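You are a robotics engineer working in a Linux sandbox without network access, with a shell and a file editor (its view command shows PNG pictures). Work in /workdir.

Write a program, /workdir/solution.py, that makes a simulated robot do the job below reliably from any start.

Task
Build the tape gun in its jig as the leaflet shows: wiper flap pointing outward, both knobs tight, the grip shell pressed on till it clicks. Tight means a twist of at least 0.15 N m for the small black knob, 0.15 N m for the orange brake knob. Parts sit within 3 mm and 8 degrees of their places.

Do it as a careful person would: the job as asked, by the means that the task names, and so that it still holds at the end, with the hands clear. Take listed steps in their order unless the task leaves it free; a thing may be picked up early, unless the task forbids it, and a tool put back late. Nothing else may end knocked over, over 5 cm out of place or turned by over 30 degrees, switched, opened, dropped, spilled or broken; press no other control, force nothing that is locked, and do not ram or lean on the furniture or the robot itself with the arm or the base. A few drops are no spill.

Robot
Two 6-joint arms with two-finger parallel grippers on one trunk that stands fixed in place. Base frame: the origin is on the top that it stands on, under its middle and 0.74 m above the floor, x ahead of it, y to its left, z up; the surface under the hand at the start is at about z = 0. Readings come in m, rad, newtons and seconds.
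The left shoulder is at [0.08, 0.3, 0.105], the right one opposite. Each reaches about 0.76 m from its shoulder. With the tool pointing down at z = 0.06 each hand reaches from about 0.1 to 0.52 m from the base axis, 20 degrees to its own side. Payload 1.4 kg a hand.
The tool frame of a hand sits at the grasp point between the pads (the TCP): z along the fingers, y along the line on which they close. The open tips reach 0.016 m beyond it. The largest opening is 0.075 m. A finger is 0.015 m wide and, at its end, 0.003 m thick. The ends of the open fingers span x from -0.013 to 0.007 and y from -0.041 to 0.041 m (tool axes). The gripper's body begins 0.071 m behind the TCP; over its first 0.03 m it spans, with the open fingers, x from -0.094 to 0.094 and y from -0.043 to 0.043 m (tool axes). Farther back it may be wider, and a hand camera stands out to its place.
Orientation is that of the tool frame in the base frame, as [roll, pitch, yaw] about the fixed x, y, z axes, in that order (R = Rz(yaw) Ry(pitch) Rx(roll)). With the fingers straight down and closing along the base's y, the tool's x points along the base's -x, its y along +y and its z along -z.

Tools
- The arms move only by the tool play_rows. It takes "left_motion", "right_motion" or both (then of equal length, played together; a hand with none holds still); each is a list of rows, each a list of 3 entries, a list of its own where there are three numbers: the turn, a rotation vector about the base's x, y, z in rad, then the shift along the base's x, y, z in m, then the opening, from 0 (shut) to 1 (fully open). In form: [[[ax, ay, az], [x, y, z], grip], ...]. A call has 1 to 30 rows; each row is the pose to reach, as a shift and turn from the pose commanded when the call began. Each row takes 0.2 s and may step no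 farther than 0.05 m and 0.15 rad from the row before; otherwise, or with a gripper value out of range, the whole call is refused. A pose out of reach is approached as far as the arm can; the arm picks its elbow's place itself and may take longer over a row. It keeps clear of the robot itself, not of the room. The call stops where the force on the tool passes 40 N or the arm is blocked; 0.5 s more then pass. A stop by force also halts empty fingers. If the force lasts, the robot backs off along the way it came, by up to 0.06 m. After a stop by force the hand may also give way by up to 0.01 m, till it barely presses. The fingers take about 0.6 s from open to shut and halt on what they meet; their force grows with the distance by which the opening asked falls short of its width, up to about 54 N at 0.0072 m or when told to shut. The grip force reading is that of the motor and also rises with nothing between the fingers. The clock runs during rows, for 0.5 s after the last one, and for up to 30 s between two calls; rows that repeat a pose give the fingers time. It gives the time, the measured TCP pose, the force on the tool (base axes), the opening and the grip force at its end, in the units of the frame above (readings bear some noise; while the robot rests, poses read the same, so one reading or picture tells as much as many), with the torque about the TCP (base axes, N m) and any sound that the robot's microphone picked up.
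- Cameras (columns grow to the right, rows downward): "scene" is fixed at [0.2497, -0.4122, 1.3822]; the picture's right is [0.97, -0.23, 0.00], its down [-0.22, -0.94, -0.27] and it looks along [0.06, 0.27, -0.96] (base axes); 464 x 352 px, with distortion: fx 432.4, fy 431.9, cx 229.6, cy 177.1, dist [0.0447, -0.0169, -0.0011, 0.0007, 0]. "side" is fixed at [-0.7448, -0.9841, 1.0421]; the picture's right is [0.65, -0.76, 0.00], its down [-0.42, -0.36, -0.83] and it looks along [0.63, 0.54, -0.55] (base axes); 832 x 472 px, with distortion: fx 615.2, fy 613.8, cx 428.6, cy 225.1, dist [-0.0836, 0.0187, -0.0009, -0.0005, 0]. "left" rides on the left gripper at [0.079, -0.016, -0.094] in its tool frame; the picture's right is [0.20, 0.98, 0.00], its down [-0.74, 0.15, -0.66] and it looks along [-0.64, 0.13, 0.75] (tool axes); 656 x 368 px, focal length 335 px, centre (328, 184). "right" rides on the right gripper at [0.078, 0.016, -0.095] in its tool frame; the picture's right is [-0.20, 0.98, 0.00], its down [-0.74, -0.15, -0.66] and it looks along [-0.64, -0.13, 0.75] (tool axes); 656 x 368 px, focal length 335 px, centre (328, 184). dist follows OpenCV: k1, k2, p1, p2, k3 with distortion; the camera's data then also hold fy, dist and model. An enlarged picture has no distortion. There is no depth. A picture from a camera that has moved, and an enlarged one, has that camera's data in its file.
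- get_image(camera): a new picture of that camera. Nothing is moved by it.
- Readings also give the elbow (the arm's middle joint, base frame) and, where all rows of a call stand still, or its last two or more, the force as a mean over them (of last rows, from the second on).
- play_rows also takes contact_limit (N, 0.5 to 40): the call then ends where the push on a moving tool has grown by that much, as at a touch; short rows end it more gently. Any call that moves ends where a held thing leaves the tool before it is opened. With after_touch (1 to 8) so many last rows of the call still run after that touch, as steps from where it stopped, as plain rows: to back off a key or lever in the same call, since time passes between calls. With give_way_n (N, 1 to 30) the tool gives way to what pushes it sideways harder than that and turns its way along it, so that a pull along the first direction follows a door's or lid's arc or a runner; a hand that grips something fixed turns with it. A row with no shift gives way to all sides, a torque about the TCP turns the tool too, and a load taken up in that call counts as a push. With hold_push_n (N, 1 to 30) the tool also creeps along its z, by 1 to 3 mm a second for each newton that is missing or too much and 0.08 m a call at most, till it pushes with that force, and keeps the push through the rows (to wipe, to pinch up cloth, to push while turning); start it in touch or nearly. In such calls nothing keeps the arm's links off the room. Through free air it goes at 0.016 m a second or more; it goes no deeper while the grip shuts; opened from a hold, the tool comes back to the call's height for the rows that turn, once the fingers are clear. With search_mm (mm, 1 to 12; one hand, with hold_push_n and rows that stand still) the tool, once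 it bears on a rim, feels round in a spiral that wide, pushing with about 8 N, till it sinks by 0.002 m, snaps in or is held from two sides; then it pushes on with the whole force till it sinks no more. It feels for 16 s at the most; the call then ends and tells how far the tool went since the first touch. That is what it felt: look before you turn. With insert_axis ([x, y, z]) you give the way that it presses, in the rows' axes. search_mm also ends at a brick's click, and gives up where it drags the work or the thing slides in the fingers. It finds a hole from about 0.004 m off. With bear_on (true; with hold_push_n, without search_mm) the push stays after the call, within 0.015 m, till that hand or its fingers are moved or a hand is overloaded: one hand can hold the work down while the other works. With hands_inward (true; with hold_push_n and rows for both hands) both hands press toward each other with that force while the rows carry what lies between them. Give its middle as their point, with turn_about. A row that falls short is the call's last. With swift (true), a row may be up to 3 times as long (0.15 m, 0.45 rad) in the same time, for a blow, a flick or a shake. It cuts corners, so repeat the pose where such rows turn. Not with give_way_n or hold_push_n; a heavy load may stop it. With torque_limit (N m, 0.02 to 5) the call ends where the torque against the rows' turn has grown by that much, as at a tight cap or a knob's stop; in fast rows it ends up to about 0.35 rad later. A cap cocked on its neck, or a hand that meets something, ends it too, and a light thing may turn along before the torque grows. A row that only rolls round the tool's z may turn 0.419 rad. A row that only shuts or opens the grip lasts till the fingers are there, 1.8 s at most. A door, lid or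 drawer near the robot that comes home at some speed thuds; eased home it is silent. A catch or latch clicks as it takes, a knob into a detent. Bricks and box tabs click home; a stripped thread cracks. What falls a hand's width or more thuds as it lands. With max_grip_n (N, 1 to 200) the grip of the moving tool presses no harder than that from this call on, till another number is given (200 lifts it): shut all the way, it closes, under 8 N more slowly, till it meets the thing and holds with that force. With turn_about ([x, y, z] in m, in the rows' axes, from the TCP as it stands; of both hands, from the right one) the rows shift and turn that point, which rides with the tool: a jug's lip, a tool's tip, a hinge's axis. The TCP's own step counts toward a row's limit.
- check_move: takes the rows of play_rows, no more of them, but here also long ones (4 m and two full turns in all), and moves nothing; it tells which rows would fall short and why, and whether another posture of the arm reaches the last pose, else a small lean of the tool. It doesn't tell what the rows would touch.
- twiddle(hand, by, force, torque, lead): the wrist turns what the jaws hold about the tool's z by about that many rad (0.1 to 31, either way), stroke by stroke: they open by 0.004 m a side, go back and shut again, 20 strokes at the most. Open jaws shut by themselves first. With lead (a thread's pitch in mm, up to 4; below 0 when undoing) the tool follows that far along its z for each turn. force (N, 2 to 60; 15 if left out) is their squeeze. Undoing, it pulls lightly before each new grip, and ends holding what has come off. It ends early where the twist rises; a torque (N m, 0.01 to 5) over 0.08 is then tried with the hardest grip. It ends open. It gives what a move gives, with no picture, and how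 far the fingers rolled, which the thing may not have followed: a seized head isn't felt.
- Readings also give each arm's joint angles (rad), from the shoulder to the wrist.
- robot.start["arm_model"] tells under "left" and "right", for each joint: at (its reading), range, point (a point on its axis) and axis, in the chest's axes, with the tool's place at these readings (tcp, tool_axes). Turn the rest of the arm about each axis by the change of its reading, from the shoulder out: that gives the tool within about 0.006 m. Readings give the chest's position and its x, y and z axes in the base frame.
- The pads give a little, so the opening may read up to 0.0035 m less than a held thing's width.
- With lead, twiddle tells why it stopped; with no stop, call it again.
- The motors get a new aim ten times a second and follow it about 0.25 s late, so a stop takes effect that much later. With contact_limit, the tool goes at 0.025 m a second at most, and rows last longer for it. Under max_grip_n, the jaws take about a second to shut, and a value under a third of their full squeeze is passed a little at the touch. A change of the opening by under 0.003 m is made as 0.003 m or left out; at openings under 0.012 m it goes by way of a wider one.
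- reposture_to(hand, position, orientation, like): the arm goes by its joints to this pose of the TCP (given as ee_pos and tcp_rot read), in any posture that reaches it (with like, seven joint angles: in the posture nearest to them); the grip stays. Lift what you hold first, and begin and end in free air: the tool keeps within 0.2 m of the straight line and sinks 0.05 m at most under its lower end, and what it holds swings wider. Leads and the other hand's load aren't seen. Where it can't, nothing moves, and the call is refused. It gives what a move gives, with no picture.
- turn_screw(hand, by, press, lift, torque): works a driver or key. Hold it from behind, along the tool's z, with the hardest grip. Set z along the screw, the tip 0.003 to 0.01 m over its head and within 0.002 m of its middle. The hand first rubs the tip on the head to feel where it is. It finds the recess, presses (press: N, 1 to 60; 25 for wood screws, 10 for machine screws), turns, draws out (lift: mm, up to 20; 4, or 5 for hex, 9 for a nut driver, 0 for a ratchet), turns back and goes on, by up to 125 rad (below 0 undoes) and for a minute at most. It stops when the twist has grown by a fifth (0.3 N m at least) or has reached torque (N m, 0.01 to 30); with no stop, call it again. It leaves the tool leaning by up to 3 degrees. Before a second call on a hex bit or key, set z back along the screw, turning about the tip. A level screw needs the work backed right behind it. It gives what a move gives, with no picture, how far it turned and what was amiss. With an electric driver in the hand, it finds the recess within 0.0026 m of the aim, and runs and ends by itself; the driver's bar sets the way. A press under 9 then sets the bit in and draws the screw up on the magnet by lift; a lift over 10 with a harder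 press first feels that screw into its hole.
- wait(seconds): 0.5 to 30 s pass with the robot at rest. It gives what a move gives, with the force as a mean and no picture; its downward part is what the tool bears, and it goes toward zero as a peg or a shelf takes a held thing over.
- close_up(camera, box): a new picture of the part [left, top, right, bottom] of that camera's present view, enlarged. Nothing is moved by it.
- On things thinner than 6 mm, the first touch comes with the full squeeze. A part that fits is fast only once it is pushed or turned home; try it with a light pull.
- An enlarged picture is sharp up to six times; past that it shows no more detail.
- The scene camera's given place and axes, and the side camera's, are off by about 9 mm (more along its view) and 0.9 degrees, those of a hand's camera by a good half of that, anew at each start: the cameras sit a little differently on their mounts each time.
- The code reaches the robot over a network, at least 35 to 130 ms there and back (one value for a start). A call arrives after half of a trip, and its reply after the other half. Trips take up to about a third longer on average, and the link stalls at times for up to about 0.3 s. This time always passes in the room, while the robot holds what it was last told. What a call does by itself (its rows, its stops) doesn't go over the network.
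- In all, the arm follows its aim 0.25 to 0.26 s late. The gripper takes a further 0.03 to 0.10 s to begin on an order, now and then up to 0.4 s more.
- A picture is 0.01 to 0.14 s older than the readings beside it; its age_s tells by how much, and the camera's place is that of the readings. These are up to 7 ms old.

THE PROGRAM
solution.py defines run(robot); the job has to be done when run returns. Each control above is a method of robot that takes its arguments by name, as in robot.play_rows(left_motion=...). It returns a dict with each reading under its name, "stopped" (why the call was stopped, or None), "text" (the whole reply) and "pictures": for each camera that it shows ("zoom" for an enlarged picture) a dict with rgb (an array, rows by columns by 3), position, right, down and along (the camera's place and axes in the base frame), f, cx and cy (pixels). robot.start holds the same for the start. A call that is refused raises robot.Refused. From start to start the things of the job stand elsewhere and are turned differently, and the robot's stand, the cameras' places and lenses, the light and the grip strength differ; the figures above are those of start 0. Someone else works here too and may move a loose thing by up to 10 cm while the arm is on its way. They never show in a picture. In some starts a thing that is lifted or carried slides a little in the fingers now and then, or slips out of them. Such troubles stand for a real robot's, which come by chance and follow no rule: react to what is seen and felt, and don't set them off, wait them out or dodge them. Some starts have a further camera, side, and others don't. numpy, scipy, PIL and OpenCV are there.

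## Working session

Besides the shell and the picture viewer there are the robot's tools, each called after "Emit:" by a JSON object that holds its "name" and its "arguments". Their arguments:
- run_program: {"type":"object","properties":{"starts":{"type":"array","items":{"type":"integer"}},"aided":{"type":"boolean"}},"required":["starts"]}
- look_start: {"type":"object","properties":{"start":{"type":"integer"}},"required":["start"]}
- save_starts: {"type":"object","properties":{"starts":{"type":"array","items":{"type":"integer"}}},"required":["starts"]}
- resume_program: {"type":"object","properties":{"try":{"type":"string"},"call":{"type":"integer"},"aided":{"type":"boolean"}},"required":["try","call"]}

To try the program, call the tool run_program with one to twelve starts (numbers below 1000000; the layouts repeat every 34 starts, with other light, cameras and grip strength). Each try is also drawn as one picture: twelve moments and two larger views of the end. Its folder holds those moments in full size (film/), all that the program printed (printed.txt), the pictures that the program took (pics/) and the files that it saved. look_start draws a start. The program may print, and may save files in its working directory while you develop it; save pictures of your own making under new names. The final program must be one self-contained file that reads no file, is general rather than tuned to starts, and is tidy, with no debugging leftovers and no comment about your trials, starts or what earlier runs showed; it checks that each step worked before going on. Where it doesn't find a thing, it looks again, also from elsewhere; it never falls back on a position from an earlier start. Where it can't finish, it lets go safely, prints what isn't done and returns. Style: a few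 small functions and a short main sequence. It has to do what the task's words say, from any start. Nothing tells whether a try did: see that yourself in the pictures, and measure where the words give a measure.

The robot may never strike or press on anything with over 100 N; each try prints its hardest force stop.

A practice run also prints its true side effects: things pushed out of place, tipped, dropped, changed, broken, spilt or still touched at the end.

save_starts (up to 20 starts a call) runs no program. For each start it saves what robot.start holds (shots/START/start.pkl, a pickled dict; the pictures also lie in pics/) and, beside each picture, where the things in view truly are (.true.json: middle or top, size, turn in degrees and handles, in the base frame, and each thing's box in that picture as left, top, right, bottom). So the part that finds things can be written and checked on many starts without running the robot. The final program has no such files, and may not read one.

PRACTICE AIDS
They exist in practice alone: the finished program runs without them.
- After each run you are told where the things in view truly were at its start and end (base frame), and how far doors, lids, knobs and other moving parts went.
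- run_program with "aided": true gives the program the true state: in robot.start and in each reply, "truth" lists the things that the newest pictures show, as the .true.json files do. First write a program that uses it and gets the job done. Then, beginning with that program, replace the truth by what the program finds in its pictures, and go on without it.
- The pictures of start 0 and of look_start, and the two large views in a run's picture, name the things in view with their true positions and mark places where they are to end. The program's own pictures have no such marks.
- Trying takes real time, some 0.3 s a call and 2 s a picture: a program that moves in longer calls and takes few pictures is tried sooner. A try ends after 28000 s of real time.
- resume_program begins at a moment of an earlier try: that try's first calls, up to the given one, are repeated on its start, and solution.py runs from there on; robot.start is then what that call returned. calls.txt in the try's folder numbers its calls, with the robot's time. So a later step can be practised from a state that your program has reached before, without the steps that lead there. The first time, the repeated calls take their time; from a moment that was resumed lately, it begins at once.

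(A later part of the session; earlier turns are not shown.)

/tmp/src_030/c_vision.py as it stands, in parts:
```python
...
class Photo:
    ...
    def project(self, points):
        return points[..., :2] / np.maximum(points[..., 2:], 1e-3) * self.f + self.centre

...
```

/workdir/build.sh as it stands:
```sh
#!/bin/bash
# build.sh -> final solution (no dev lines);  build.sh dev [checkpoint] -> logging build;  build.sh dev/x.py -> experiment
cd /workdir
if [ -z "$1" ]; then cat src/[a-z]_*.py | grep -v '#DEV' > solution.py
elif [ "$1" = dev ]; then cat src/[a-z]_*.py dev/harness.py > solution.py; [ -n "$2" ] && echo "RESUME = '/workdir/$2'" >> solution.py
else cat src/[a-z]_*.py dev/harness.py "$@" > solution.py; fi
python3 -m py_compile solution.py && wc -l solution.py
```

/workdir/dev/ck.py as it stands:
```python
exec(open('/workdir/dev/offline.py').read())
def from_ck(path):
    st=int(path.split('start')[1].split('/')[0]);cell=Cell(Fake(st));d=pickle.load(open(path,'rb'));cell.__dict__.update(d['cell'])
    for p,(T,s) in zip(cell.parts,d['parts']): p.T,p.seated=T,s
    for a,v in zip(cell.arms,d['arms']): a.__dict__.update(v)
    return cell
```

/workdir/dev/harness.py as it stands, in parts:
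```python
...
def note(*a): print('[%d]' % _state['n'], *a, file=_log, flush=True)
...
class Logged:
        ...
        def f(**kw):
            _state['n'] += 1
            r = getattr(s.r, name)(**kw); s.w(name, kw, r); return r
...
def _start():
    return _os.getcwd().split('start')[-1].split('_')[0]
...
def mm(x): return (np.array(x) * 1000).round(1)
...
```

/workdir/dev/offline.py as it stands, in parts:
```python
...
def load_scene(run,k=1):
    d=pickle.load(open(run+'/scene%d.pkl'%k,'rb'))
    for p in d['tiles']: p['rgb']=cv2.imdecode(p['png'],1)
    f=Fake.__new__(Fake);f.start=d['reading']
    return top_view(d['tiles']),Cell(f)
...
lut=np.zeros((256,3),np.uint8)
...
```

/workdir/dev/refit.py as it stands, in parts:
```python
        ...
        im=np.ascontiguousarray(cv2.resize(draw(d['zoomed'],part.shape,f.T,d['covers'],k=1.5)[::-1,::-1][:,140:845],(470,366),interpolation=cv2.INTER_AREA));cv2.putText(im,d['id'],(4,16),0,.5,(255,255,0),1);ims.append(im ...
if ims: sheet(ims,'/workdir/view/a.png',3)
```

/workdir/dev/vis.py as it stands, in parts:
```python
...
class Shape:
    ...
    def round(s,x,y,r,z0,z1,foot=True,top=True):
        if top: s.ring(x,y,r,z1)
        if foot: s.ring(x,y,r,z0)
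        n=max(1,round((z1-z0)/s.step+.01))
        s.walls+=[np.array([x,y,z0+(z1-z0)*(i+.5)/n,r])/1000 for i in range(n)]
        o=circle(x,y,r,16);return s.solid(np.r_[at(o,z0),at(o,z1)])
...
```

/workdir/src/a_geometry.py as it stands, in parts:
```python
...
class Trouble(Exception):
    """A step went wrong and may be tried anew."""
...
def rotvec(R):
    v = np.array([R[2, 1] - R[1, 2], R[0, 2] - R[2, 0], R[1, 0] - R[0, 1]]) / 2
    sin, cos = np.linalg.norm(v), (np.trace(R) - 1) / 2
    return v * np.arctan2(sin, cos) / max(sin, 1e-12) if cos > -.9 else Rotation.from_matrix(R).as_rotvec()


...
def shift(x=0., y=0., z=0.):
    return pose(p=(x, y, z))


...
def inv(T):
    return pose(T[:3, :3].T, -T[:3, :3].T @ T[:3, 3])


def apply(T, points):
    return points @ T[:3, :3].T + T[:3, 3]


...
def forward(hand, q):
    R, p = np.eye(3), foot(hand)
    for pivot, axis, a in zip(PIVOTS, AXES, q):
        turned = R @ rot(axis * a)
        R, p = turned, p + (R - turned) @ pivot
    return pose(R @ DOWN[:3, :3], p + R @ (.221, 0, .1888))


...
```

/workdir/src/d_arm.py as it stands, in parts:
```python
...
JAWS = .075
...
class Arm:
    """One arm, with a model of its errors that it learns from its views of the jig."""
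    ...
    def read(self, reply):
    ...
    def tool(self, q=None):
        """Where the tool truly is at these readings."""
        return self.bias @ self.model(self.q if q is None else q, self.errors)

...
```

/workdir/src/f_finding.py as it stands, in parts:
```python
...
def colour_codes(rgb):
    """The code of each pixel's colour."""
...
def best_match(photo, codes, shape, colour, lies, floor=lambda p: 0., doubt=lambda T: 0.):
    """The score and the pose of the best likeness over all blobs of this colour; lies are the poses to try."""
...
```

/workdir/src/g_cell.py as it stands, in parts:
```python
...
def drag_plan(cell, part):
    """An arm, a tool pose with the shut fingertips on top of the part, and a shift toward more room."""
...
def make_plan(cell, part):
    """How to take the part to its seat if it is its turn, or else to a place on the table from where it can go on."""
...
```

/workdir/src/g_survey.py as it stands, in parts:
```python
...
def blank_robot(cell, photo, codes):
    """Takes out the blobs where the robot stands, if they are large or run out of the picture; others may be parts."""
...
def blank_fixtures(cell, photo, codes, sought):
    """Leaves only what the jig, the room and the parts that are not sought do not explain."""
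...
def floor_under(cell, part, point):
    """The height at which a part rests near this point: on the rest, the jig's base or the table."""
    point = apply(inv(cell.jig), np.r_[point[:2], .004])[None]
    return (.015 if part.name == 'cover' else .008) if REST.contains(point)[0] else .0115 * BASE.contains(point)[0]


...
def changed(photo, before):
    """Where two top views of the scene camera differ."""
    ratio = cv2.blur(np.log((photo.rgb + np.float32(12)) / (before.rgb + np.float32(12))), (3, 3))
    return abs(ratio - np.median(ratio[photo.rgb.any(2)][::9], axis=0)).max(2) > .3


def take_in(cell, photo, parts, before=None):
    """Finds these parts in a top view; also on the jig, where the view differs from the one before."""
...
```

```bash
cd /workdir && cat > dev/dragdbg.py <<'E'
exec(open('/workdir/dev/ck.py').read())
import time
for st,ck,idx in (150,'done_wiper',3),(151,'done_wiper',3),(157,'done_guide_roller',2),(155,'done_cover',4):
    run='/workdir/runs/035_start%d'%st
    cell=from_ck(run+'/ck_%s.pkl'%ck);part=cell.parts[idx];part.upset=True
    k=max(int(f.split('scene')[-1][:-4]) for f in glob.glob(run+'/scene*.pkl'))
    ph,c2=load_scene(run,k)
    for a,b in zip(cell.arms,c2.arms): a.q,a.elbow,a.opening=b.q,b.elbow,b.opening
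    part.T=None
    take_in(cell,ph,[p for p in cell.parts if not p.seated],load_scene(run,1)[0] if 0 else None)
    print(st,part.name,None if part.T is None else (mm(part.T[:3,3]),part.T[2,2]))
    if part.T is None: continue
    for it in range(4):
        t=time.time()
        try:
            p=make_plan(cell,part);print('  plan',p.cost,p.arm.hand,p.relay is not None and p.relay[2,2],time.time()-t);break
        except Trouble as e: print('  ',e,time.time()-t)
        try:
            arm,T,way=drag_plan(cell,part);print('  drag',arm.hand,mm(T[:3,3]),T[:3,2].round(2),mm(way),time.time()-t);part.T=shift(*way)@part.T
        except Trouble as e: print('  ',e,time.time()-t);break
E
python3 dev/dragdbg.py
```

```text
found cover 0.94 [ 126.3 -220.4   -0. ] 1.0
150 cover (array([ 126.3, -220.4,   -0. ]), np.float64(0.9999999999989644))
   no grasp takes the cover to its place 0.21469402313232422
  drag left [ 130.4 -213.3   19.4] [-0.35 -0.54 -0.76] [95.3 55.   0. ] 0.34166598320007324
  plan 2.5421635936908 right 1.0 2.151416063308716
found cover 0.8 [181.1 -98.3  -0. ] 1.0
151 cover (array([181.1, -98.3,  -0. ]), np.float64(0.999999999997885))
   no grasp takes the cover to its place 0.21676015853881836
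  drag left [180.7 -98.4  22.8] [ 0.03 -0.1  -1.  ] [-70.7  70.7   0. ] 0.30182552337646484
  plan 9.525714075533374 right 1.0 0.7089896202087402
found wiper 0.79 [ 314.4 -262.5    7.9] 0.0
157 wiper (array([ 314.4, -262.5,    7.9]), np.float64(1.3712584629570103e-07))
  plan 10.35944747184476 right 1.0 0.5488495826721191
found black knob 0.66 [493.9 192.    0. ] 1.0
155 black knob (array([493.9, 192. ,   0. ]), np.float64(0.999999999999981))
  plan 4.1600855682226445 left False 0.09969592094421387
```

```bash
cd /workdir && cat > dev/x_slip.py <<'E'
# practice only: lets some parts fall on their way to the jig, to exercise the recovery
_rng=np.random.default_rng(int(_start()))
_names=['wiper','cover','black knob','hub','tape roll','retaining disc','orange knob','grip shell']
_todrop=set(_names[int(_start())%2::2])
_play=Arm.play
def _playx(self,path,opening=None,**options):
    if self.load and self.load.part.name in _todrop and len(path)>14 and _sys._getframe(1).f_code.co_name=='drive':
        part=self.load.part;_todrop.discard(part.name)
        k=int(_rng.integers(3,min(len(path)-6,20)));start=forward(self.hand,self.aim);rows=[]
        for i,q in enumerate(path[:30]):
            T=forward(self.hand,q)
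            rows.append([rotvec(T[:3,:3]@start[:3,:3].T).tolist(),(T[:3,3]-start[:3,3]).tolist(),0. if i<k else min(1,(self.load.width+.015)/JAWS)])
        note('DROP',part.name,k,len(path),mm((self.tool(path[k+1])@self.load.T)[:3,3]))
        self.read(self.robot.play_rows(**{self.hand+'_motion':rows}));self.aim=q;self.load=None;self.grip=rows[-1][2]
        raise Trouble('the %s was dropped for practice'%part.name)
    return _play(self,path,opening,**options)
Arm.play=_playx
E
./build.sh dev/x_slip.py
```

```text
2005 solution.py
```

Emit:
{"name": "run_program", "arguments": {"starts": [35,36,37,38,51,52]}}

```text
start 35: the program ran to its end; ended at 2137 s after 962 calls; force stops 0; side effects: none; picture: runs/037_start35/film.png
truly, at the start (base frame, m): pressure roller middle [0.165, 0.076, 0.025], turned 37.0 degrees; guide roller middle [0.44, 0.339, 0.025], turned 33.0 degrees; tape wiper middle [0.204, 0.0, 0.025], turned 94.0 degrees; roller cover middle [0.413, 0.24, 0.02], turned -90.0 degrees; tape hub middle [0.221, -0.097, 0.026], turned 104.0 degrees; small tape roll middle [0.509, -0.273, 0.024], turned 87.0 degrees; retaining disc middle [0.481, -0.102, 0.007], turned 69.0 degrees; small black knob middle [0.462, 0.047, 0.008], turned 114.0 degrees; orange brake knob middle [0.468, 0.11, 0.008], turned 55.0 degrees; grip shell middle [0.406, -0.218, 0.008], turned 114.0 degrees; tape gun frame middle [0.344, 0.016, 0.053], turned 0.0 degrees; tape gun leaflet middle [0.653, 0.126, 0.133], turned -96.0 degrees
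truly, at the end (base frame, m): pressure roller middle [0.289, 0.054, 0.04], turned 86.0 degrees; guide roller middle [0.324, 0.042, 0.04], turned -18.0 degrees; tape wiper middle [0.27, 0.096, 0.04], turned 0.0 degrees; roller cover middle [0.304, 0.069, 0.071], turned 0.0 degrees; tape hub middle [0.385, 0.082, 0.041], turned -24.0 degrees; small tape roll middle [0.386, 0.082, 0.042], turned -174.0 degrees; retaining disc middle [0.385, 0.082, 0.073], turned 81.0 degrees; small black knob middle [0.318, 0.096, 0.083], turned 76.0 degrees; orange brake knob middle [0.385, 0.082, 0.088], turned 20.0 degrees; grip shell middle [0.38, -0.032, 0.048], turned -180.0 degrees
Trying anew, since the cover was dropped for practice.
Trying anew, since the hub was dropped for practice.
Trying anew, since the left arm was held up on its way.
Trying anew, since the retaining disc was dropped for practice.
Trying anew, since the grip shell was dropped for practice.
The tape gun is built.

start 36: the program ran to its end; ended at 2174 s after 966 calls; force stops 0; side effects: none; picture: runs/037_start36/film.png
truly, at the start (base frame, m): pressure roller middle [0.455, 0.1, 0.025], turned -100.0 degrees; guide roller middle [0.523, -0.301, 0.025], turned 2.0 degrees; tape wiper middle [0.49, -0.196, 0.025], turned 39.0 degrees; roller cover middle [0.413, -0.06, 0.02], turned -90.0 degrees; tape hub middle [0.539, -0.558, 0.026], turned -120.0 degrees; small tape roll middle [0.145, -0.512, 0.024], turned 98.0 degrees; retaining disc middle [0.261, -0.475, 0.007], turned 122.0 degrees; small black knob middle [0.321, 0.035, 0.008], turned -146.0 degrees; orange brake knob middle [0.218, -0.372, 0.008], turned 89.0 degrees; grip shell middle [0.508, -0.387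, 0.008], turned -11.0 degrees; tape gun frame middle [0.344, -0.284, 0.053], turned 0.0 degrees
truly, at the end (base frame, m): pressure roller middle [0.29, -0.246, 0.04], turned -127.0 degrees; guide roller middle [0.324, -0.259, 0.04], turned -6.0 degrees; tape wiper middle [0.27, -0.204, 0.04], turned 0.0 degrees; roller cover middle [0.304, -0.23, 0.071], turned 0.0 degrees; tape hub middle [0.385, -0.218, 0.041], turned -112.0 degrees; small tape roll middle [0.384, -0.217, 0.042], turned 156.0 degrees; retaining disc middle [0.385, -0.218, 0.073], turned 169.0 degrees; small black knob middle [0.318, -0.204, 0.083], turned 137.0 degrees; orange brake knob middle [0.385, -0.218, 0.088], turned 20.0 degrees; grip shell middle [0.38, -0.332, 0.048], turned 0.0 degrees; tape gun frame middle [0.344, -0.284, 0.053], turned 0.0 degrees
Trying anew, since the wiper was dropped for practice.
Trying anew, since the wiper is not where it was.
Trying anew, since the wiper is not where it was.
Trying anew, since the wiper is not where it was.
Trying anew, since the black knob is not where it was.
Trying anew, since the black knob was dropped for practice.
Trying anew, since the tape roll was dropped for practice.
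Trying anew, since the orange knob was dropped for practice.
The tape gun is built.

start 37: the program ran to its end; ended at 1959 s after 897 calls; force stops 0; side effects: none; picture: runs/037_start37/film.png
truly, at the start (base frame, m): pressure roller middle [0.359, 0.151, 0.025], turned -91.0 degrees; guide roller middle [0.494, 0.045, 0.025], turned -72.0 degrees; tape wiper middle [0.401, 0.101, 0.025], turned 156.0 degrees; roller cover middle [0.381, -0.012, 0.019], turned -94.0 degrees; tape hub middle [0.515, -0.21, 0.026], turned 49.0 degrees; small tape roll middle [0.462, -0.49, 0.024], turned -26.0 degrees; retaining disc middle [0.271, -0.481, 0.007], turned -140.0 degrees; small black knob middle [0.473, -0.125, 0.008], turned -120.0 degrees; orange brake knob middle [0.349, -0.385, 0.008], turned 39.0 degrees; grip shell middle [0.14, -0.403, 0.008], turned 175.0 degrees; tape gun frame middle [0.344, -0.234, 0.053], turned 0.0 degrees
truly, at the end (base frame, m): pressure roller middle [0.29, -0.197, 0.04], turned -92.0 degrees; guide roller middle [0.324, -0.209, 0.04], turned -140.0 degrees; tape wiper middle [0.271, -0.154, 0.04], turned 0.0 degrees; roller cover middle [0.303, -0.181, 0.071], turned 0.0 degrees; tape hub middle [0.385, -0.169, 0.041], turned 72.0 degrees; small tape roll middle [0.384, -0.169, 0.042], turned 5.0 degrees; retaining disc middle [0.385, -0.169, 0.073], turned -120.0 degrees; small black knob middle [0.318, -0.154, 0.083], turned -107.0 degrees; orange brake knob middle [0.385, -0.168, 0.088], turned 74.0 degrees; grip shell middle [0.38, -0.282, 0.048], turned -180.0 degrees; tape gun frame middle [0.344, -0.234, 0.053], turned 0.0 degrees
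Trying anew, since the cover was dropped for practice.
Trying anew, since the hub was dropped for practice.
Trying anew, since the retaining disc was dropped for practice.
Trying anew, since the grip shell was dropped for practice.
The tape gun is built.

start 38: the program ran to its end; ended at 4391 s after 2354 calls; force stops 0; side effects: none; picture: runs/037_start38/film.png
truly, at the start (base frame, m): pressure roller middle [0.226, 0.025, 0.025], turned 124.0 degrees; guide roller middle [0.158, 0.06, 0.025], turned -178.0 degrees; tape wiper middle [0.183, -0.104, 0.025], turned 19.0 degrees; roller cover middle [0.418, 0.037, 0.02], turned -91.0 degrees; tape hub middle [0.485, -0.056, 0.026], turned 127.0 degrees; small tape roll middle [0.162, -0.357, 0.024], turned 130.0 degrees; retaining disc middle [0.424, -0.328, 0.007], turned 179.0 degrees; small black knob middle [0.308, 0.122, 0.008], turned 31.0 degrees; orange brake knob middle [0.39, -0.439, 0.008], turned 141.0 degrees; grip shell middle [0.558, -0.441, 0.008], turned 156.0 degrees; tape gun frame middle [0.344, -0.184, 0.053], turned 0.0 degrees; tape gun leaflet middle [0.648, -0.106, 0.133], turned -94.0 degrees
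truly, at the end (base frame, m): pressure roller middle [0.29, -0.145, 0.04], turned 93.0 degrees; guide roller middle [0.324, -0.157, 0.04], turned 102.0 degrees; tape wiper middle [0.27, -0.103, 0.04], turned 0.0 degrees; roller cover middle [0.304, -0.129, 0.071], turned 0.0 degrees; tape hub middle [0.485, -0.056, 0.026], turned 127.0 degrees; small tape roll middle [0.162, -0.357, 0.024], turned 130.0 degrees; retaining disc middle [0.424, -0.328, 0.007], turned 179.0 degrees; small black knob middle [0.322, 0.051, 0.02], turned -18.0 degrees; orange brake knob middle [0.39, -0.439, 0.008], turned 141.0 degrees; grip shell middle [0.558, -0.441, 0.008], turned 156.0 degrees
Trying anew, since the black knob was dropped for practice.
Trying anew, since the black knob is nowhere to be seen.
Trying anew, since the black knob is nowhere to be seen.
Trying anew, since the black knob is nowhere to be seen.
Trying anew, since the black knob is nowhere to be seen.
Trying anew, since the black knob is nowhere to be seen.
Trying anew, since the black knob is nowhere to be seen.
Trying anew, since the black knob is nowhere to be seen.
Trying anew, since the black knob is nowhere to be seen.
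Trying anew, since the black knob is nowhere to be seen.
Trying anew, since the black knob is nowhere to be seen.
Trying anew, since the black knob is nowhere to be seen.
Trying anew, since the black knob is nowhere to be seen.
Trying anew, since the black knob is nowhere to be seen.
Trying anew, since the black knob is nowhere to be seen.
Stopped: the black knob is not fitted. Not done: black knob, hub, tape roll, retaining disc, orange knob, grip shell.

start 51: the program ran to its end; ended at 2301 s after 993 calls; force stops 0; side effects: none; picture: runs/037_start51/film.png
truly, at the start (base frame, m): pressure roller middle [0.522, -0.007, 0.025], turned -6.0 degrees; guide roller middle [0.498, 0.042, 0.025], turned 2.0 degrees; tape wiper middle [0.303, 0.109, 0.025], turned -9.0 degrees; roller cover middle [0.413, 0.04, 0.02], turned -90.0 degrees; tape hub middle [0.304, -0.468, 0.026], turned 132.0 degrees; small tape roll middle [0.483, -0.384, 0.024], turned -134.0 degrees; retaining disc middle [0.343, -0.355, 0.007], turned 177.0 degrees; small black knob middle [0.259, 0.186, 0.008], turned 18.0 degrees; orange brake knob middle [0.279, -0.55, 0.008], turned 141.0 degrees; grip shell middle [0.493, -0.099, 0.008], turned 108.0 degrees; tape gun frame middle [0.344, -0.184, 0.053], turned 0.0 degrees; tape gun leaflet middle [0.671, -0.1, 0.133], turned -89.0 degrees
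truly, at the end (base frame, m): pressure roller middle [0.291, -0.146, 0.04], turned -26.0 degrees; guide roller middle [0.324, -0.158, 0.04], turned -77.0 degrees; tape wiper middle [0.271, -0.104, 0.04], turned -1.0 degrees; roller cover middle [0.304, -0.13, 0.071], turned 0.0 degrees; tape hub middle [0.385, -0.118, 0.041], turned -3.0 degrees; small tape roll middle [0.385, -0.117, 0.042], turned -115.0 degrees; retaining disc middle [0.386, -0.118, 0.073], turned -159.0 degrees; small black knob middle [0.318, -0.104, 0.083], turned -41.0 degrees; orange brake knob middle [0.385, -0.118, 0.088], turned 140.0 degrees; grip shell middle [0.38, -0.232, 0.048], turned -180.0 degrees
Trying anew, since the grip shell was dropped for practice.
Trying anew, since the cover was dropped for practice.
Trying anew, since the left arm was held up on its way.
Trying anew, since the hub was dropped for practice.
Trying anew, since the retaining disc was dropped for practice.
The tape gun is built.

start 52: the program ran to its end; ended at 4888 s after 2712 calls; force stops 0; side effects: none; picture: runs/037_start52/film.png
truly, at the start (base frame, m): pressure roller middle [0.15, 0.421, 0.025], turned -91.0 degrees; guide roller middle [0.496, 0.534, 0.025], turned -80.0 degrees; tape wiper middle [0.372, 0.528, 0.025], turned -130.0 degrees; roller cover middle [0.413, 0.44, 0.02], turned -90.0 degrees; tape hub middle [0.41, 0.021, 0.026], turned -4.0 degrees; small tape roll middle [0.426, -0.178, 0.024], turned 81.0 degrees; retaining disc middle [0.129, -0.038, 0.007], turned -31.0 degrees; small black knob middle [0.2, 0.295, 0.008], turned 53.0 degrees; orange brake knob middle [0.323, 0.011, 0.008], turned 160.0 degrees; grip shell middle [0.18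, 0.074, 0.008], turned -89.0 degrees; tape gun frame middle [0.344, 0.216, 0.053], turned 0.0 degrees
truly, at the end (base frame, m): pressure roller middle [0.29, 0.254, 0.04], turned 119.0 degrees; guide roller middle [0.324, 0.241, 0.04], turned -140.0 degrees; tape wiper middle [0.269, 0.295, 0.04], turned 0.0 degrees; roller cover middle [0.304, 0.27, 0.071], turned 0.0 degrees; tape hub middle [0.383, -0.037, 0.026], turned -6.0 degrees; small tape roll middle [0.426, -0.178, 0.024], turned 81.0 degrees; retaining disc middle [0.129, -0.038, 0.007], turned -31.0 degrees; small black knob middle [0.287, 0.128, 0.022], turned -116.0 degrees; orange brake knob middle [0.323, 0.011, 0.008], turned 160.0 degrees; grip shell middle [0.18, 0.074, 0.008], turned -89.0 degrees; tape gun frame middle [0.344, 0.216, 0.053], turned 0.0 degrees
Trying anew, since the black knob was dropped for practice.
Trying anew, since the wiper was dropped for practice.
Trying anew, since the black knob is nowhere to be seen.
Trying anew, since the black knob is nowhere to be seen.
Trying anew, since the black knob is nowhere to be seen.
Trying anew, since the black knob is nowhere to be seen.
Trying anew, since the black knob is nowhere to be seen.
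Trying anew, since the black knob is nowhere to be seen.
Trying anew, since the black knob is nowhere to be seen.
Trying anew, since the black knob is nowhere to be seen.
Trying anew, since the black knob is nowhere to be seen.
Trying anew, since the black knob is nowhere to be seen.
Trying anew, since the black knob is nowhere to be seen.
Trying anew, since the black knob is nowhere to be seen.
Trying anew, since the black knob is nowhere to be seen.
Trying anew, since the black knob is nowhere to be seen.
Trying anew, since the black knob is nowhere to be seen.
Stopped: the black knob is not fitted. Not done: black knob, hub, tape roll, retaining disc, orange knob, grip shell.
```

```bash
cd /workdir; for s in 38 52; do echo == $s; grep -n "TROUBLE\|DROP\|found" runs/037_start$s/log.txt | tail -n +10 | head -12 | cut -c1-150; ls runs/037_start$s | grep -c scene; done; grep -n -B6 "held up" runs/037_start35/log.txt runs/037_start51/log.txt | cut -c1-220
```

```text
== 38
14:[18] found pressure roller 0.95 [228.5  43.6  -0. ] 1.0
167:[292] DROP black knob 4 15 [336.6  28.6  72.4]
168:[293] TROUBLE the black knob was dropped for practice
173:[443] TROUBLE the black knob is nowhere to be seen
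178:[590] TROUBLE the black knob is nowhere to be seen
183:[737] TROUBLE the black knob is nowhere to be seen
188:[884] TROUBLE the black knob is nowhere to be seen
193:[1031] TROUBLE the black knob is nowhere to be seen
198:[1178] TROUBLE the black knob is nowhere to be seen
203:[1325] TROUBLE the black knob is nowhere to be seen
208:[1472] TROUBLE the black knob is nowhere to be seen
213:[1619] TROUBLE the black knob is nowhere to be seen
62
== 52
14:[30] found pressure roller 0.92 [134.2 430.2  -0. ] 1.0
36:[87] found hub 0.98 [371.3 -26.2   0. ] 1.0
40:[97] DROP black knob 19 47 [248.9 242.7  76.7]
41:[98] TROUBLE the black knob was dropped for practice
95:[331] DROP wiper 13 50 [381.7 422.7 131.5]
97:[332] TROUBLE the wiper was dropped for practice
98:[344] found wiper 0.94 [487.5 510.8  -0. ] 1.0
143:[639] TROUBLE the black knob is nowhere to be seen
148:[787] TROUBLE the black knob is nowhere to be seen
153:[935] TROUBLE the black knob is nowhere to be seen
158:[1083] TROUBLE the black knob is nowhere to be seen
163:[1231] TROUBLE the black knob is nowhere to be seen
83
runs/037_start35/log.txt-188-[448] found hub 0.99 [ 116.7 -154.8    0. ] 1.0
runs/037_start35/log.txt-189-[452]    fit 82 jig share 0.72 n 63 d [-1.   0.3  0.1]
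runs/037_start35/log.txt-190-[453]    lies {0: (0.23, 279), 1: (0.17, 364), -1: (0.68, 390)}
runs/037_start35/log.txt-191-[454]    fit 83 hub share 0.69 n 395 d [0.1 0.  0. ] z [   -1.5     3.8 -1000. ]
runs/037_start35/log.txt-192-[454] hub left cost 5.3 relay [ 0.6551 -0.1288 -0.7445] [-0.     -0.6157 -0.788 ]
runs/037_start35/log.txt-193-[460]    stopped: out of reach
runs/037_start35/log.txt:194:[460] TROUBLE the left arm was held up on its way
--
runs/037_start51/log.txt-120-[271]    fit 54 cover share 0.88 n 357 d [0.1 0.  0.1] z [  -2.    48.3 -998.8]
runs/037_start51/log.txt-121-[271] cover left cost 11.5 relay [-0.0948 -0.6788 -0.7281] [ 0.886  -0.     -0.4636]
runs/037_start51/log.txt-122-[278]    fit 55 cover share 0.83 n 271 d [-1.3 -0.8  0.2] z [   7.5   43.1 -999. ]
runs/037_start51/log.txt-123-[283]    shut 55.0 [ 0.8  0.2  0.5 -1.1  3.   3.8] [ 0.2  0.5 -0.4]
runs/037_start51/log.txt-124-[284]    travel lack 29
runs/037_start51/log.txt-125-[286]    stopped: out of reach
runs/037_start51/log.txt:126:[286] TROUBLE the left arm was held up on its way
```

View /workdir/runs/037_start38/film.png

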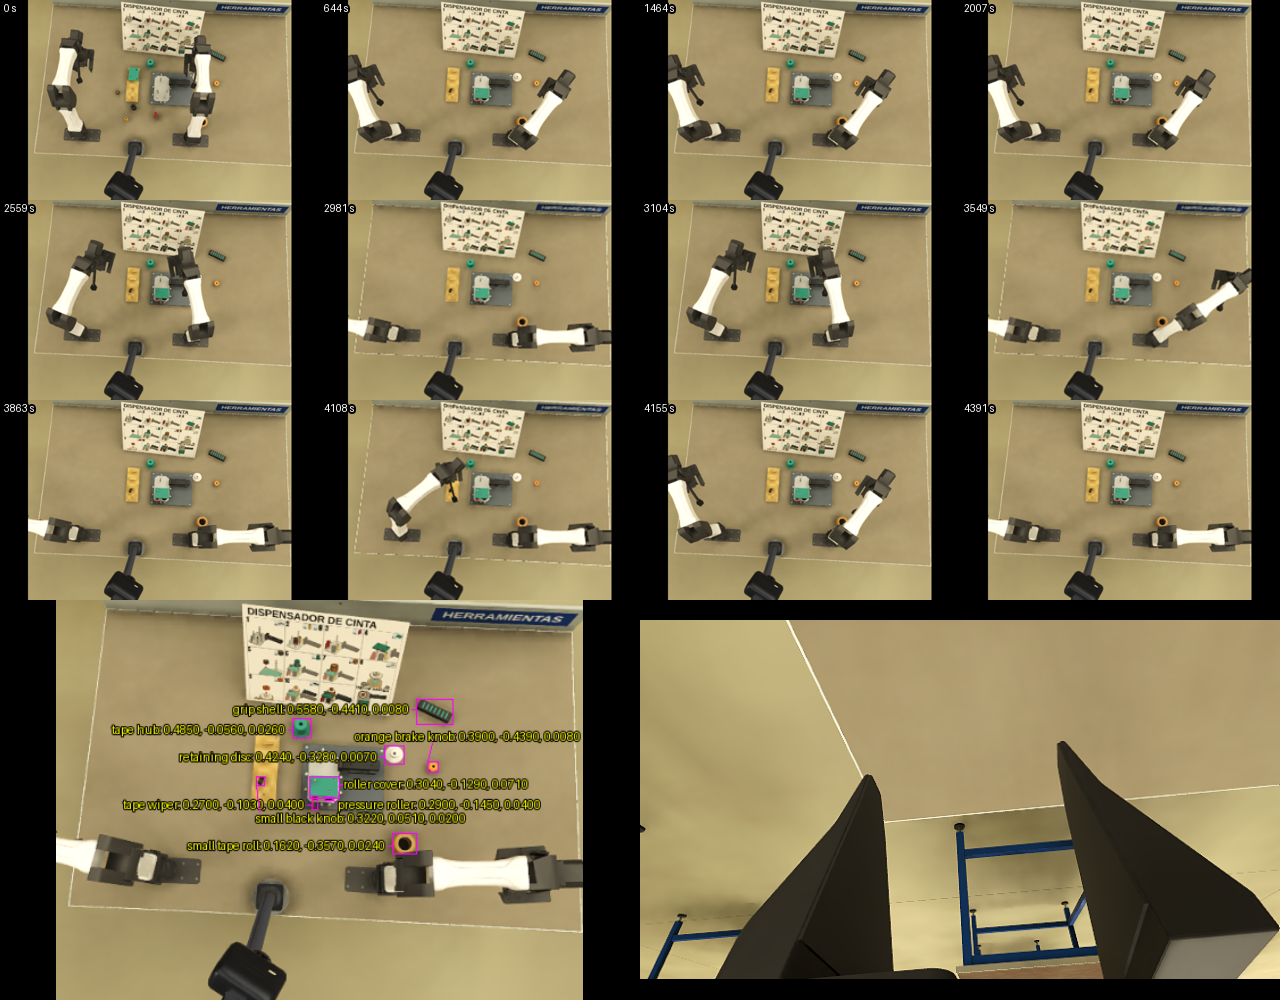

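```bash
cd /workdir && cat > dev/lost.py <<'E'
exec(open('/workdir/dev/ck.py').read())
ims=[]
for st,ck,k0,k,p0 in (38,'done_cover',5,6,(.322,.051)),(52,'ready',1,-1,(.287,.128)):
    run='/workdir/runs/037_start%d'%st
    n=len(glob.glob(run+'/scene*.pkl'))
    cell=from_ck(run+'/ck_%s.pkl'%'done_cover');part=cell.parts[4];part.upset=True;part.T=None
    ks=[]
    for j in range(1,14):
        d=pickle.load(open(run+'/scene%d.pkl'%j,'rb'));ks.append((j,d['reading']['time_s']))
    print(ks)
    before,_=load_scene(run,k0)
    ph,c2=load_scene(run,n-3 if k<0 else k)
    for a,b in zip(cell.arms,c2.arms): a.q,a.elbow,a.opening=b.q,b.elbow,b.opening
    codes=colour_codes(ph.rgb);raw=codes.copy();blank_robot(cell,ph,codes);new=codes*changed(ph,before);blank_fixtures(cell,ph,codes,[p for p in cell.parts if not p.seated])
    codes|=new
    u,v=ph.project(apply(inv(ph.T),np.array([*p0,.02]))).astype(int)
    c=lambda im:cv2.resize(im[v-50:v+50,u-50:u+50],None,fx=3,fy=3,interpolation=cv2.INTER_NEAREST)
    ims.append(np.hstack([c(before.rgb),c(ph.rgb),c(lut[raw]),c(lut[codes])]))
    m=np.zeros_like(codes);m[v-40:v+40,u-40:u+40]=1
    s,T=best_match(ph,codes*m,part.shape,part.colour,part.lies,lambda p:floor_under(cell,part,p));print(st,s,T if T is None else (mm(T[:3,3]),T[2,2]))
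cv2.imwrite('view/a.png',np.vstack(ims)[...,::-1])
E
python3 dev/lost.py; grep -n "found\|DROP\|checkpoint" runs/037_start52/log.txt | sed -n 10,30p | cut -c1-120
```

```text
[(1, 16.2), (2, 127.5), (3, 210.2), (4, 295.6), (5, 380.4), (6, 564.8), (7, 614.1), (8, 625.3), (9, 643.7), (10, 654.2), (11, 889.3), (12, 900.7), (13, 918.7)]
38 0.0 None
[(1, 15.1), (2, 39.2), (3, 146.4), (4, 190.6), (5, 202.3), (6, 221.9), (7, 234.1), (8, 348.2), (9, 361.3), (10, 380.8), (11, 393.4), (12, 478.9), (13, 491.2)]
52 0.3754136562347412 (array([274.9, 138. ,  11.5]), np.float64(1.0))
14:[30] found pressure roller 0.92 [134.2 430.2  -0. ] 1.0
35:[75] checkpoint ready real 164
36:[87] found hub 0.98 [371.3 -26.2   0. ] 1.0
40:[97] DROP black knob 19 47 [248.9 242.7  76.7]
68:[189] checkpoint on pressure roller real 422
69:[189] checkpoint done pressure roller real 422
90:[270] checkpoint on guide roller real 607
91:[270] checkpoint done guide roller real 607
95:[331] DROP wiper 13 50 [381.7 422.7 131.5]
98:[344] found wiper 0.94 [487.5 510.8  -0. ] 1.0
118:[414] checkpoint on wiper real 880
119:[414] checkpoint done wiper real 880
137:[491] checkpoint on cover real 1013
138:[491] checkpoint done cover real 1013
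```

View /workdir/view/a.png

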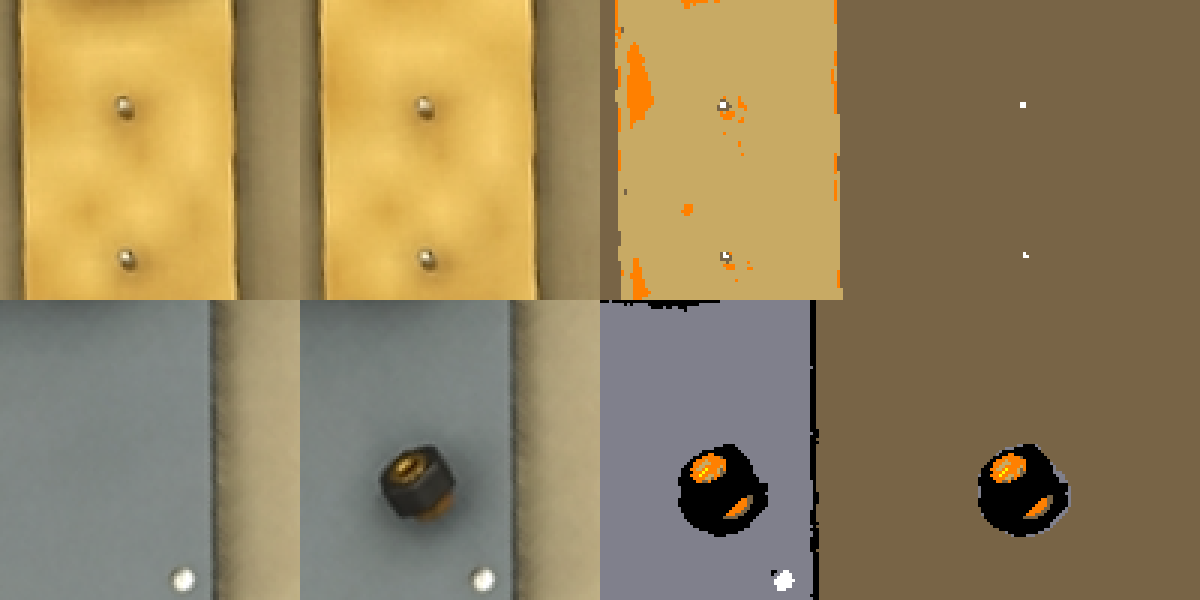

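```bash
cd /workdir && sed -i "s/(38,'done_cover',5,6/(38,'done_cover',6,7/" dev/lost.py && python3 dev/lost.py | tail -3; f(){ grep -v "fit .* jig\|   in \|   down\|   off\|stroke\|checkpoint" runs/037_start$1/log.txt | awk -F'[][]' -v a=$2 -v b=$3 '$2>=a&&$2<=b' | cut -c1-130; }; echo 35; f 35 436 560; echo 51; f 51 250 380
```

```text
38 0.4270291757583618 (array([321.3,  58.9,  18.9]), np.float64(6.123233995736766e-17))
[(1, 15.1), (2, 39.2), (3, 146.4), (4, 190.6), (5, 202.3), (6, 221.9), (7, 234.1), (8, 348.2), (9, 361.3), (10, 380.8), (11, 393.4), (12, 478.9), (13, 491.2)]
52 0.3754136562347412 (array([274.9, 138. ,  11.5]), np.float64(1.0))
35
[436]    heard thud
[436] TROUBLE the hub was dropped for practice
[448] found hub 0.99 [ 116.7 -154.8    0. ] 1.0
[453]    lies {0: (0.23, 279), 1: (0.17, 364), -1: (0.68, 390)}
[454]    fit 83 hub share 0.69 n 395 d [0.1 0.  0. ] z [   -1.5     3.8 -1000. ]
[454] hub left cost 5.3 relay [ 0.6551 -0.1288 -0.7445] [-0.     -0.6157 -0.788 ]
[460]    stopped: out of reach
[460] TROUBLE the left arm was held up on its way
[462]    stopped: out of reach
[480]    lies {0: (0.22, 370), 1: (0.2, 365), -1: (0.73, 383)}
[481]    fit 85 hub share 0.73 n 388 d [ 0. -0. -0.] z [   -0.8     2.4 -1000. ]
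[481] hub left cost 5.3 relay [-0.6305 -0.2233 -0.7434] [-0.     -0.6157 -0.788 ]
[488]    fit 86 hub share 0.83 n 322 d [-2.   0.1  0.6] z [ -21.9   -7.8 -999.7]
[493]    shut 52.9 [-0.8 -0.7 -0.5  5.5 -1.9  4.8] [ 0.9 -0.6  1.4]
[498]    fit 87 held share 0.79 n 276 d [ -1.   -0.4  -0.7 -13.4   4.7 -13.4]
[500]    put [ -0.2   1.6   1.   -5.3 -10.3   3.1] [ 2.2 -3.4  0.9]
[521]    lies {0: (0.69, 391), 1: (0.13, 419), -1: (0.16, 400)}
[522]    fit 89 hub share 0.71 n 404 d [ 0.  -0.1  0.1] z [ -14.1 -985.7 -167.9]
[522] hub right cost 4.2 relay [-0.0798  0.7626 -0.6419] [-0.262   0.7198 -0.6428]
[526]    fit 90 hub share 0.74 n 415 d [-0.5  0.6  1.5] z [ -15.  -984.4 -175.5]
[531]    shut 35.7 [ 1.5  1.1  1.1 -1.9  1.9  2.2] [-0.6 -0.6 -0.1]
[536]    fit 91 held share 0.89 n 290 d [-1.  -0.1 -0.6 19.4 -1.5  9.5]
[538]    put [ 0.6  0.5 -0.1 -2.9 19.2 17.7] [ 2.5 -0.6  0.7]
[554] hub left cost 0.5  [ 0.117  -0.3214 -0.9397] [ 0.342  -0.0029 -0.9397]
[560]    fit 92 hub share 0.79 n 438 d [-0.8 -0.2 -0. ] z [   2.8    4.2 1000. ]
51
[250] found cover 0.66 [ 344.6 -104.6   11.5] 1.0
[255]    lies {1: (0.75, 357), -1: (0.9, 355)}
[256]    fit 51 cover share 0.90 n 358 d [ 0.  -0.   0.1] z [  -1.7   48.3 -998.8]
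[256] cover left cost 11.5 relay [-0.095  -0.6788 -0.7281] [ 0.886  -0.     -0.4636]
[263]    fit 52 cover share 0.84 n 261 d [-0.8 -0.9  0.2] z [   8.2   42.9 -999. ]
[270]    lies {1: (0.76, 358), -1: (0.9, 357)}
[271]    fit 54 cover share 0.88 n 357 d [0.1 0.  0.1] z [  -2.    48.3 -998.8]
[271] cover left cost 11.5 relay [-0.0948 -0.6788 -0.7281] [ 0.886  -0.     -0.4636]
[278]    fit 55 cover share 0.83 n 271 d [-1.3 -0.8  0.2] z [   7.5   43.1 -999. ]
[283]    shut 55.0 [ 0.8  0.2  0.5 -1.1  3.   3.8] [ 0.2  0.5 -0.4]
[284]    travel lack 29
[286]    stopped: out of reach
[286] TROUBLE the left arm was held up on its way
[290]    fit 56 held share 0.80 n 231 d [-1.   0.1 -1.  -0.7 -4.5 -4.1]
[292]    put [ -2.6   2.8   1.   -2.9 -17.6   3.3] [0.  2.7 4.3]
[311]    jig not seen 0.0 0
[312]    lies {1: (0.8, 388), -1: (0.93, 391)}
[313]    fit 57 cover share 0.92 n 392 d [0.  0.1 0.1] z [    2.8     7.  -1000. ]
[313] cover left cost 7.4 relay [ 0.2917 -0.6536 -0.6984] [-0.443  -0.7673 -0.4636]
[317]    fit 58 cover share 0.81 n 270 d [-1.1 -0.9 -0.2] z [    3.3     1.5 -1000. ]
[322]    shut 54.7 [-0.   0.4  0.1 -1.1 -0.9  1.9] [-0.1  0.7 -0.5]
[327]    fit 59 held share 0.81 n 211 d [ 2.3  0.4 -3.9 15.   4.3  9.1]
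[329]    put [ 1.1 -2.7 -0.2 16.7 11.5 10.7] [-0.5  0.9  3.2]
[346] found cover 0.95 [170.7 140.2  -0. ] 1.0
[350]    jig not seen 0.0 0
[351]    lies {1: (0.85, 441), -1: (0.73, 439)}
[352]    fit 60 cover share 0.85 n 433 d [ 0.  -0.   0.1] z [   3.6   -8.6 1000. ]
[352] cover right cost 2.3  [-0.0034  0.0078 -1.    ] [-0. -0. -1.]
[356]    fit 61 cover share 0.90 n 364 d [ 1.6 -1.2 -0.1] z [  7.5  -7.7 999.9]
[361]    shut 55.0 [-0.4 -0.7 -1.   0.1 -0.4  4.6] [0.1 0.2 0.3]
[365]    fit 62 held share 0.93 n 300 d [ 1.1  0.1 -0.5  0.3  2.2 -4.1]
[368]    fit 64 held share 0.92 n 292 d [-0.1  0.1  0.1  9.5  0.4  5.7]
[371]    fit 66 held share 0.93 n 300 d [-0.  -0.   0.  -7.8  0.2 -4.1]
[374]    fit 68 held share 0.93 n 299 d [-0.   0.   0.  -0.4  0.1  0.1]
```

View /workdir/view/a.png

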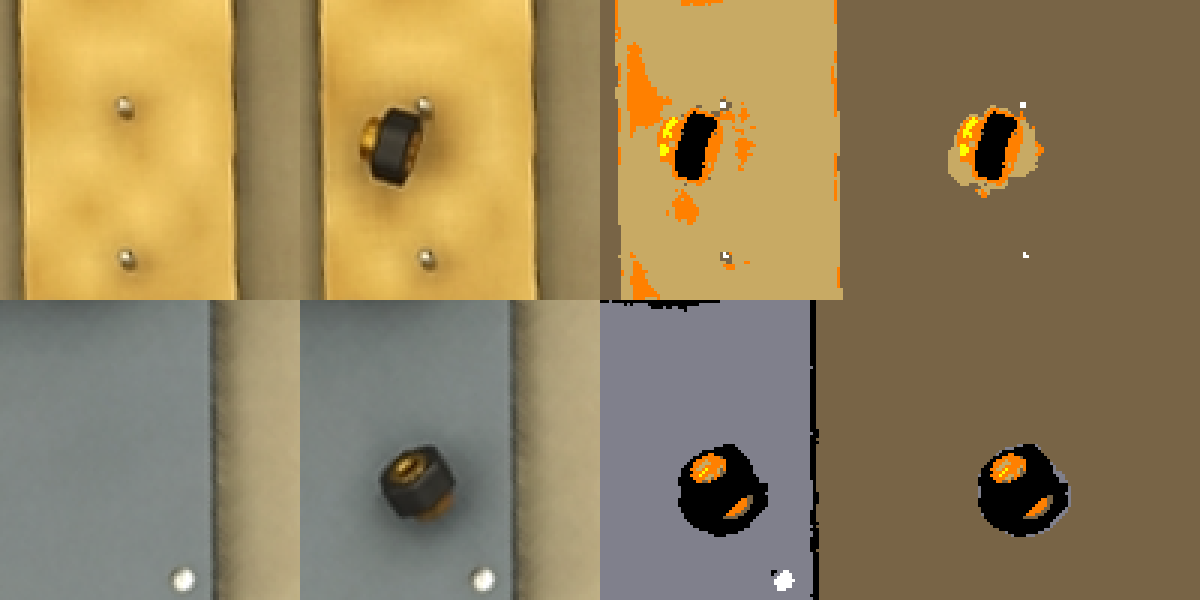

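```bash
cd /workdir && f(){ grep -v "fit .* jig\|   in \|   down\|   off\|stroke\|checkpoint" runs/037_start$1/log.txt | awk -F'[][]' -v a=$2 -v b=$3 '$2>=a&&$2<=b' | cut -c1-130; }; n=$(grep "DROP wiper" runs/037_start36/log.txt | awk -F'[][]' '{print $2}'); f 36 $((n-8)) $((n+150)); python3 - <<'E'
import json
for st,n in (35,460),(35,462),(51,286):
    for l in open('/workdir/runs/037_start%d/log.jsonl'%st):
        e=json.loads(l)
        if e['n']==n: print(st,n,[x for x in e['r']['text'].split('\n') if not x.startswith(('left_','right_','chest','time'))],e['r']['left_joint angles'],e['r']['left_ee_pos'])
E
```

```text
[171]    fit 45 wiper share 0.89 n 360 d [ 1.4  2.2 -0.9] z [   2.    -7.8 1000. ]
[176]    shut 15.4 [-0.2 -0.4  0.5 -0.3  1.5  4.8] [-0.6 -0.1  0.5]
[177] DROP wiper 7 22 [ 436.5 -202.9  117.6]
[178] TROUBLE the wiper was dropped for practice
[191] found wiper 0.83 [ 419.5 -162.9    7.9] -0.0
[196]    lies {0: (0.59, 258), 1: (0.42, 169)}
[197]    fit 47 wiper share 0.60 n 259 d [-0.6 -0.4 -0. ] z [ 508.4 -861.1   -7.7]
[201]    lies {0: (0.4, 318), 1: (0.19, 298)}
[202]    fit 49 wiper share 0.42 n 309 d [-0.2 -0.1  0.2] z [ 506.8 -862.    -8.5]
[202] TROUBLE the wiper is not where it was
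[216] found wiper 0.58 [ 421.  -162.1    7.9] -0.0
[221]    lies {0: (0.59, 254), 1: (0.42, 165)}
[222]    fit 51 wiper share 0.60 n 261 d [-0.5 -0.4 -0.4] z [ 509.8 -860.2   -9.4]
[226]    lies {0: (0.43, 312), 1: (0.2, 285)}
[227]    fit 53 wiper share 0.42 n 313 d [-0.1 -0.   0.2] z [ 506.7 -862.1   -8.3]
[227] TROUBLE the wiper is not where it was
[241] found wiper 0.57 [ 449.5 -194.2   -0. ] 1.0
[246]    lies {0: (0.49, 272), 1: (0.38, 146)}
[247]    fit 55 wiper share 0.57 n 272 d [ 2.1  1.8 -5.8] z [-512.5  858.6   13.8]
[251]    lies {0: (0.44, 310), 1: (0.21, 273)}
[252]    fit 57 wiper share 0.46 n 302 d [ 2.8 -0.6 -6.3] z [-488.2  872.1  -32.9]
[252] TROUBLE the wiper is not where it was
[266] found wiper 0.55 [ 433.  -165.9   -0. ] 1.0
[271]    lies {0: (0.59, 260), 1: (0.38, 242)}
[272]    fit 59 wiper share 0.61 n 261 d [-0.5 -0.3 -0.3] z [ 507.2 -861.8   -4.7]
[276]    lies {0: (0.38, 316), 1: (0.19, 282)}
[277]    fit 61 wiper share 0.87 n 396 d [ -1.1  -0.6 -12. ] z [ 510.3 -859.8  -14.3]
[277] wiper right cost 3.7 relay [ 0.0612  0.0529 -0.9967] [ 0.342   0.     -0.9397]
[281]    fit 62 wiper share 0.81 n 348 d [-0.1  0.8 -0.8] z [ 503.4 -864.1    3.7]
[286]    shut 49.5 [ 0.3 -1.   0.2 -0.4 -0.1  4.9] [-0.2  0.7 -0.2]
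[290]    fit 63 held share 0.74 n 292 d [-0.6  0.  -0.8 -0.2 -2.7 -2.5]
[292]    put [-0.5  1.4 -1.6 -8.6 -5.2 -0.4] [ 0.  -1.1  1. ]
[314]    lies {0: (0.81, 347), 1: (0.38, 193)}
[315]    fit 65 wiper share 0.82 n 345 d [-0.3  0.1  0.6] z [  18.1 -999.6  -22.1]
[315] wiper right cost 6.9 relay [-0.0112  0.6594 -0.7517] [ 0.7286 -0.2367 -0.6428]
[322]    fit 66 wiper share 0.74 n 288 d [-3.1  1.9  0.7] z [  17.2 -999.9   -0.9]
[327]    shut 43.0 [ 2.1  0.7  0.2 -0.   7.3  6.4] [-0.1 -0.4  0. ]
35 460 ["left hand out of reach, approached as far as the arm can: row 4 (row 4: the arm would meet the robot's body; short by 0.012 m and 0.035 rad)", "left joints allow a turn about the tool's z of: [0.524, -0.698]"] [1.829, 0.745, 0.0, 1.155, 1.295, 2.208, -1.421] [0.079, -0.1536, 0.0953]
35 462 ["left hand out of reach, approached as far as the arm can: row 3 (row 3: the arm would meet the robot's body; short by 0.004 m and 0.0 rad)", "left joints allow a turn about the tool's z of: [0.524, -0.698]"] [1.829, 0.747, 0.0, 1.155, 1.297, 2.208, -1.422] [0.0783, -0.1534, 0.0951]
51 286 ["left hand out of reach, approached as far as the arm can: row 14 (row 14: the arm would meet the robot's body; short by 0.016 m and 0.035 rad)", "left joints allow a turn about the tool's z of: [0.0, -0.349]"] [1.695, 0.846, 0.0, 1.147, 1.321, 2.686, -1.33] [0.1731, -0.1542, 0.1289]
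```

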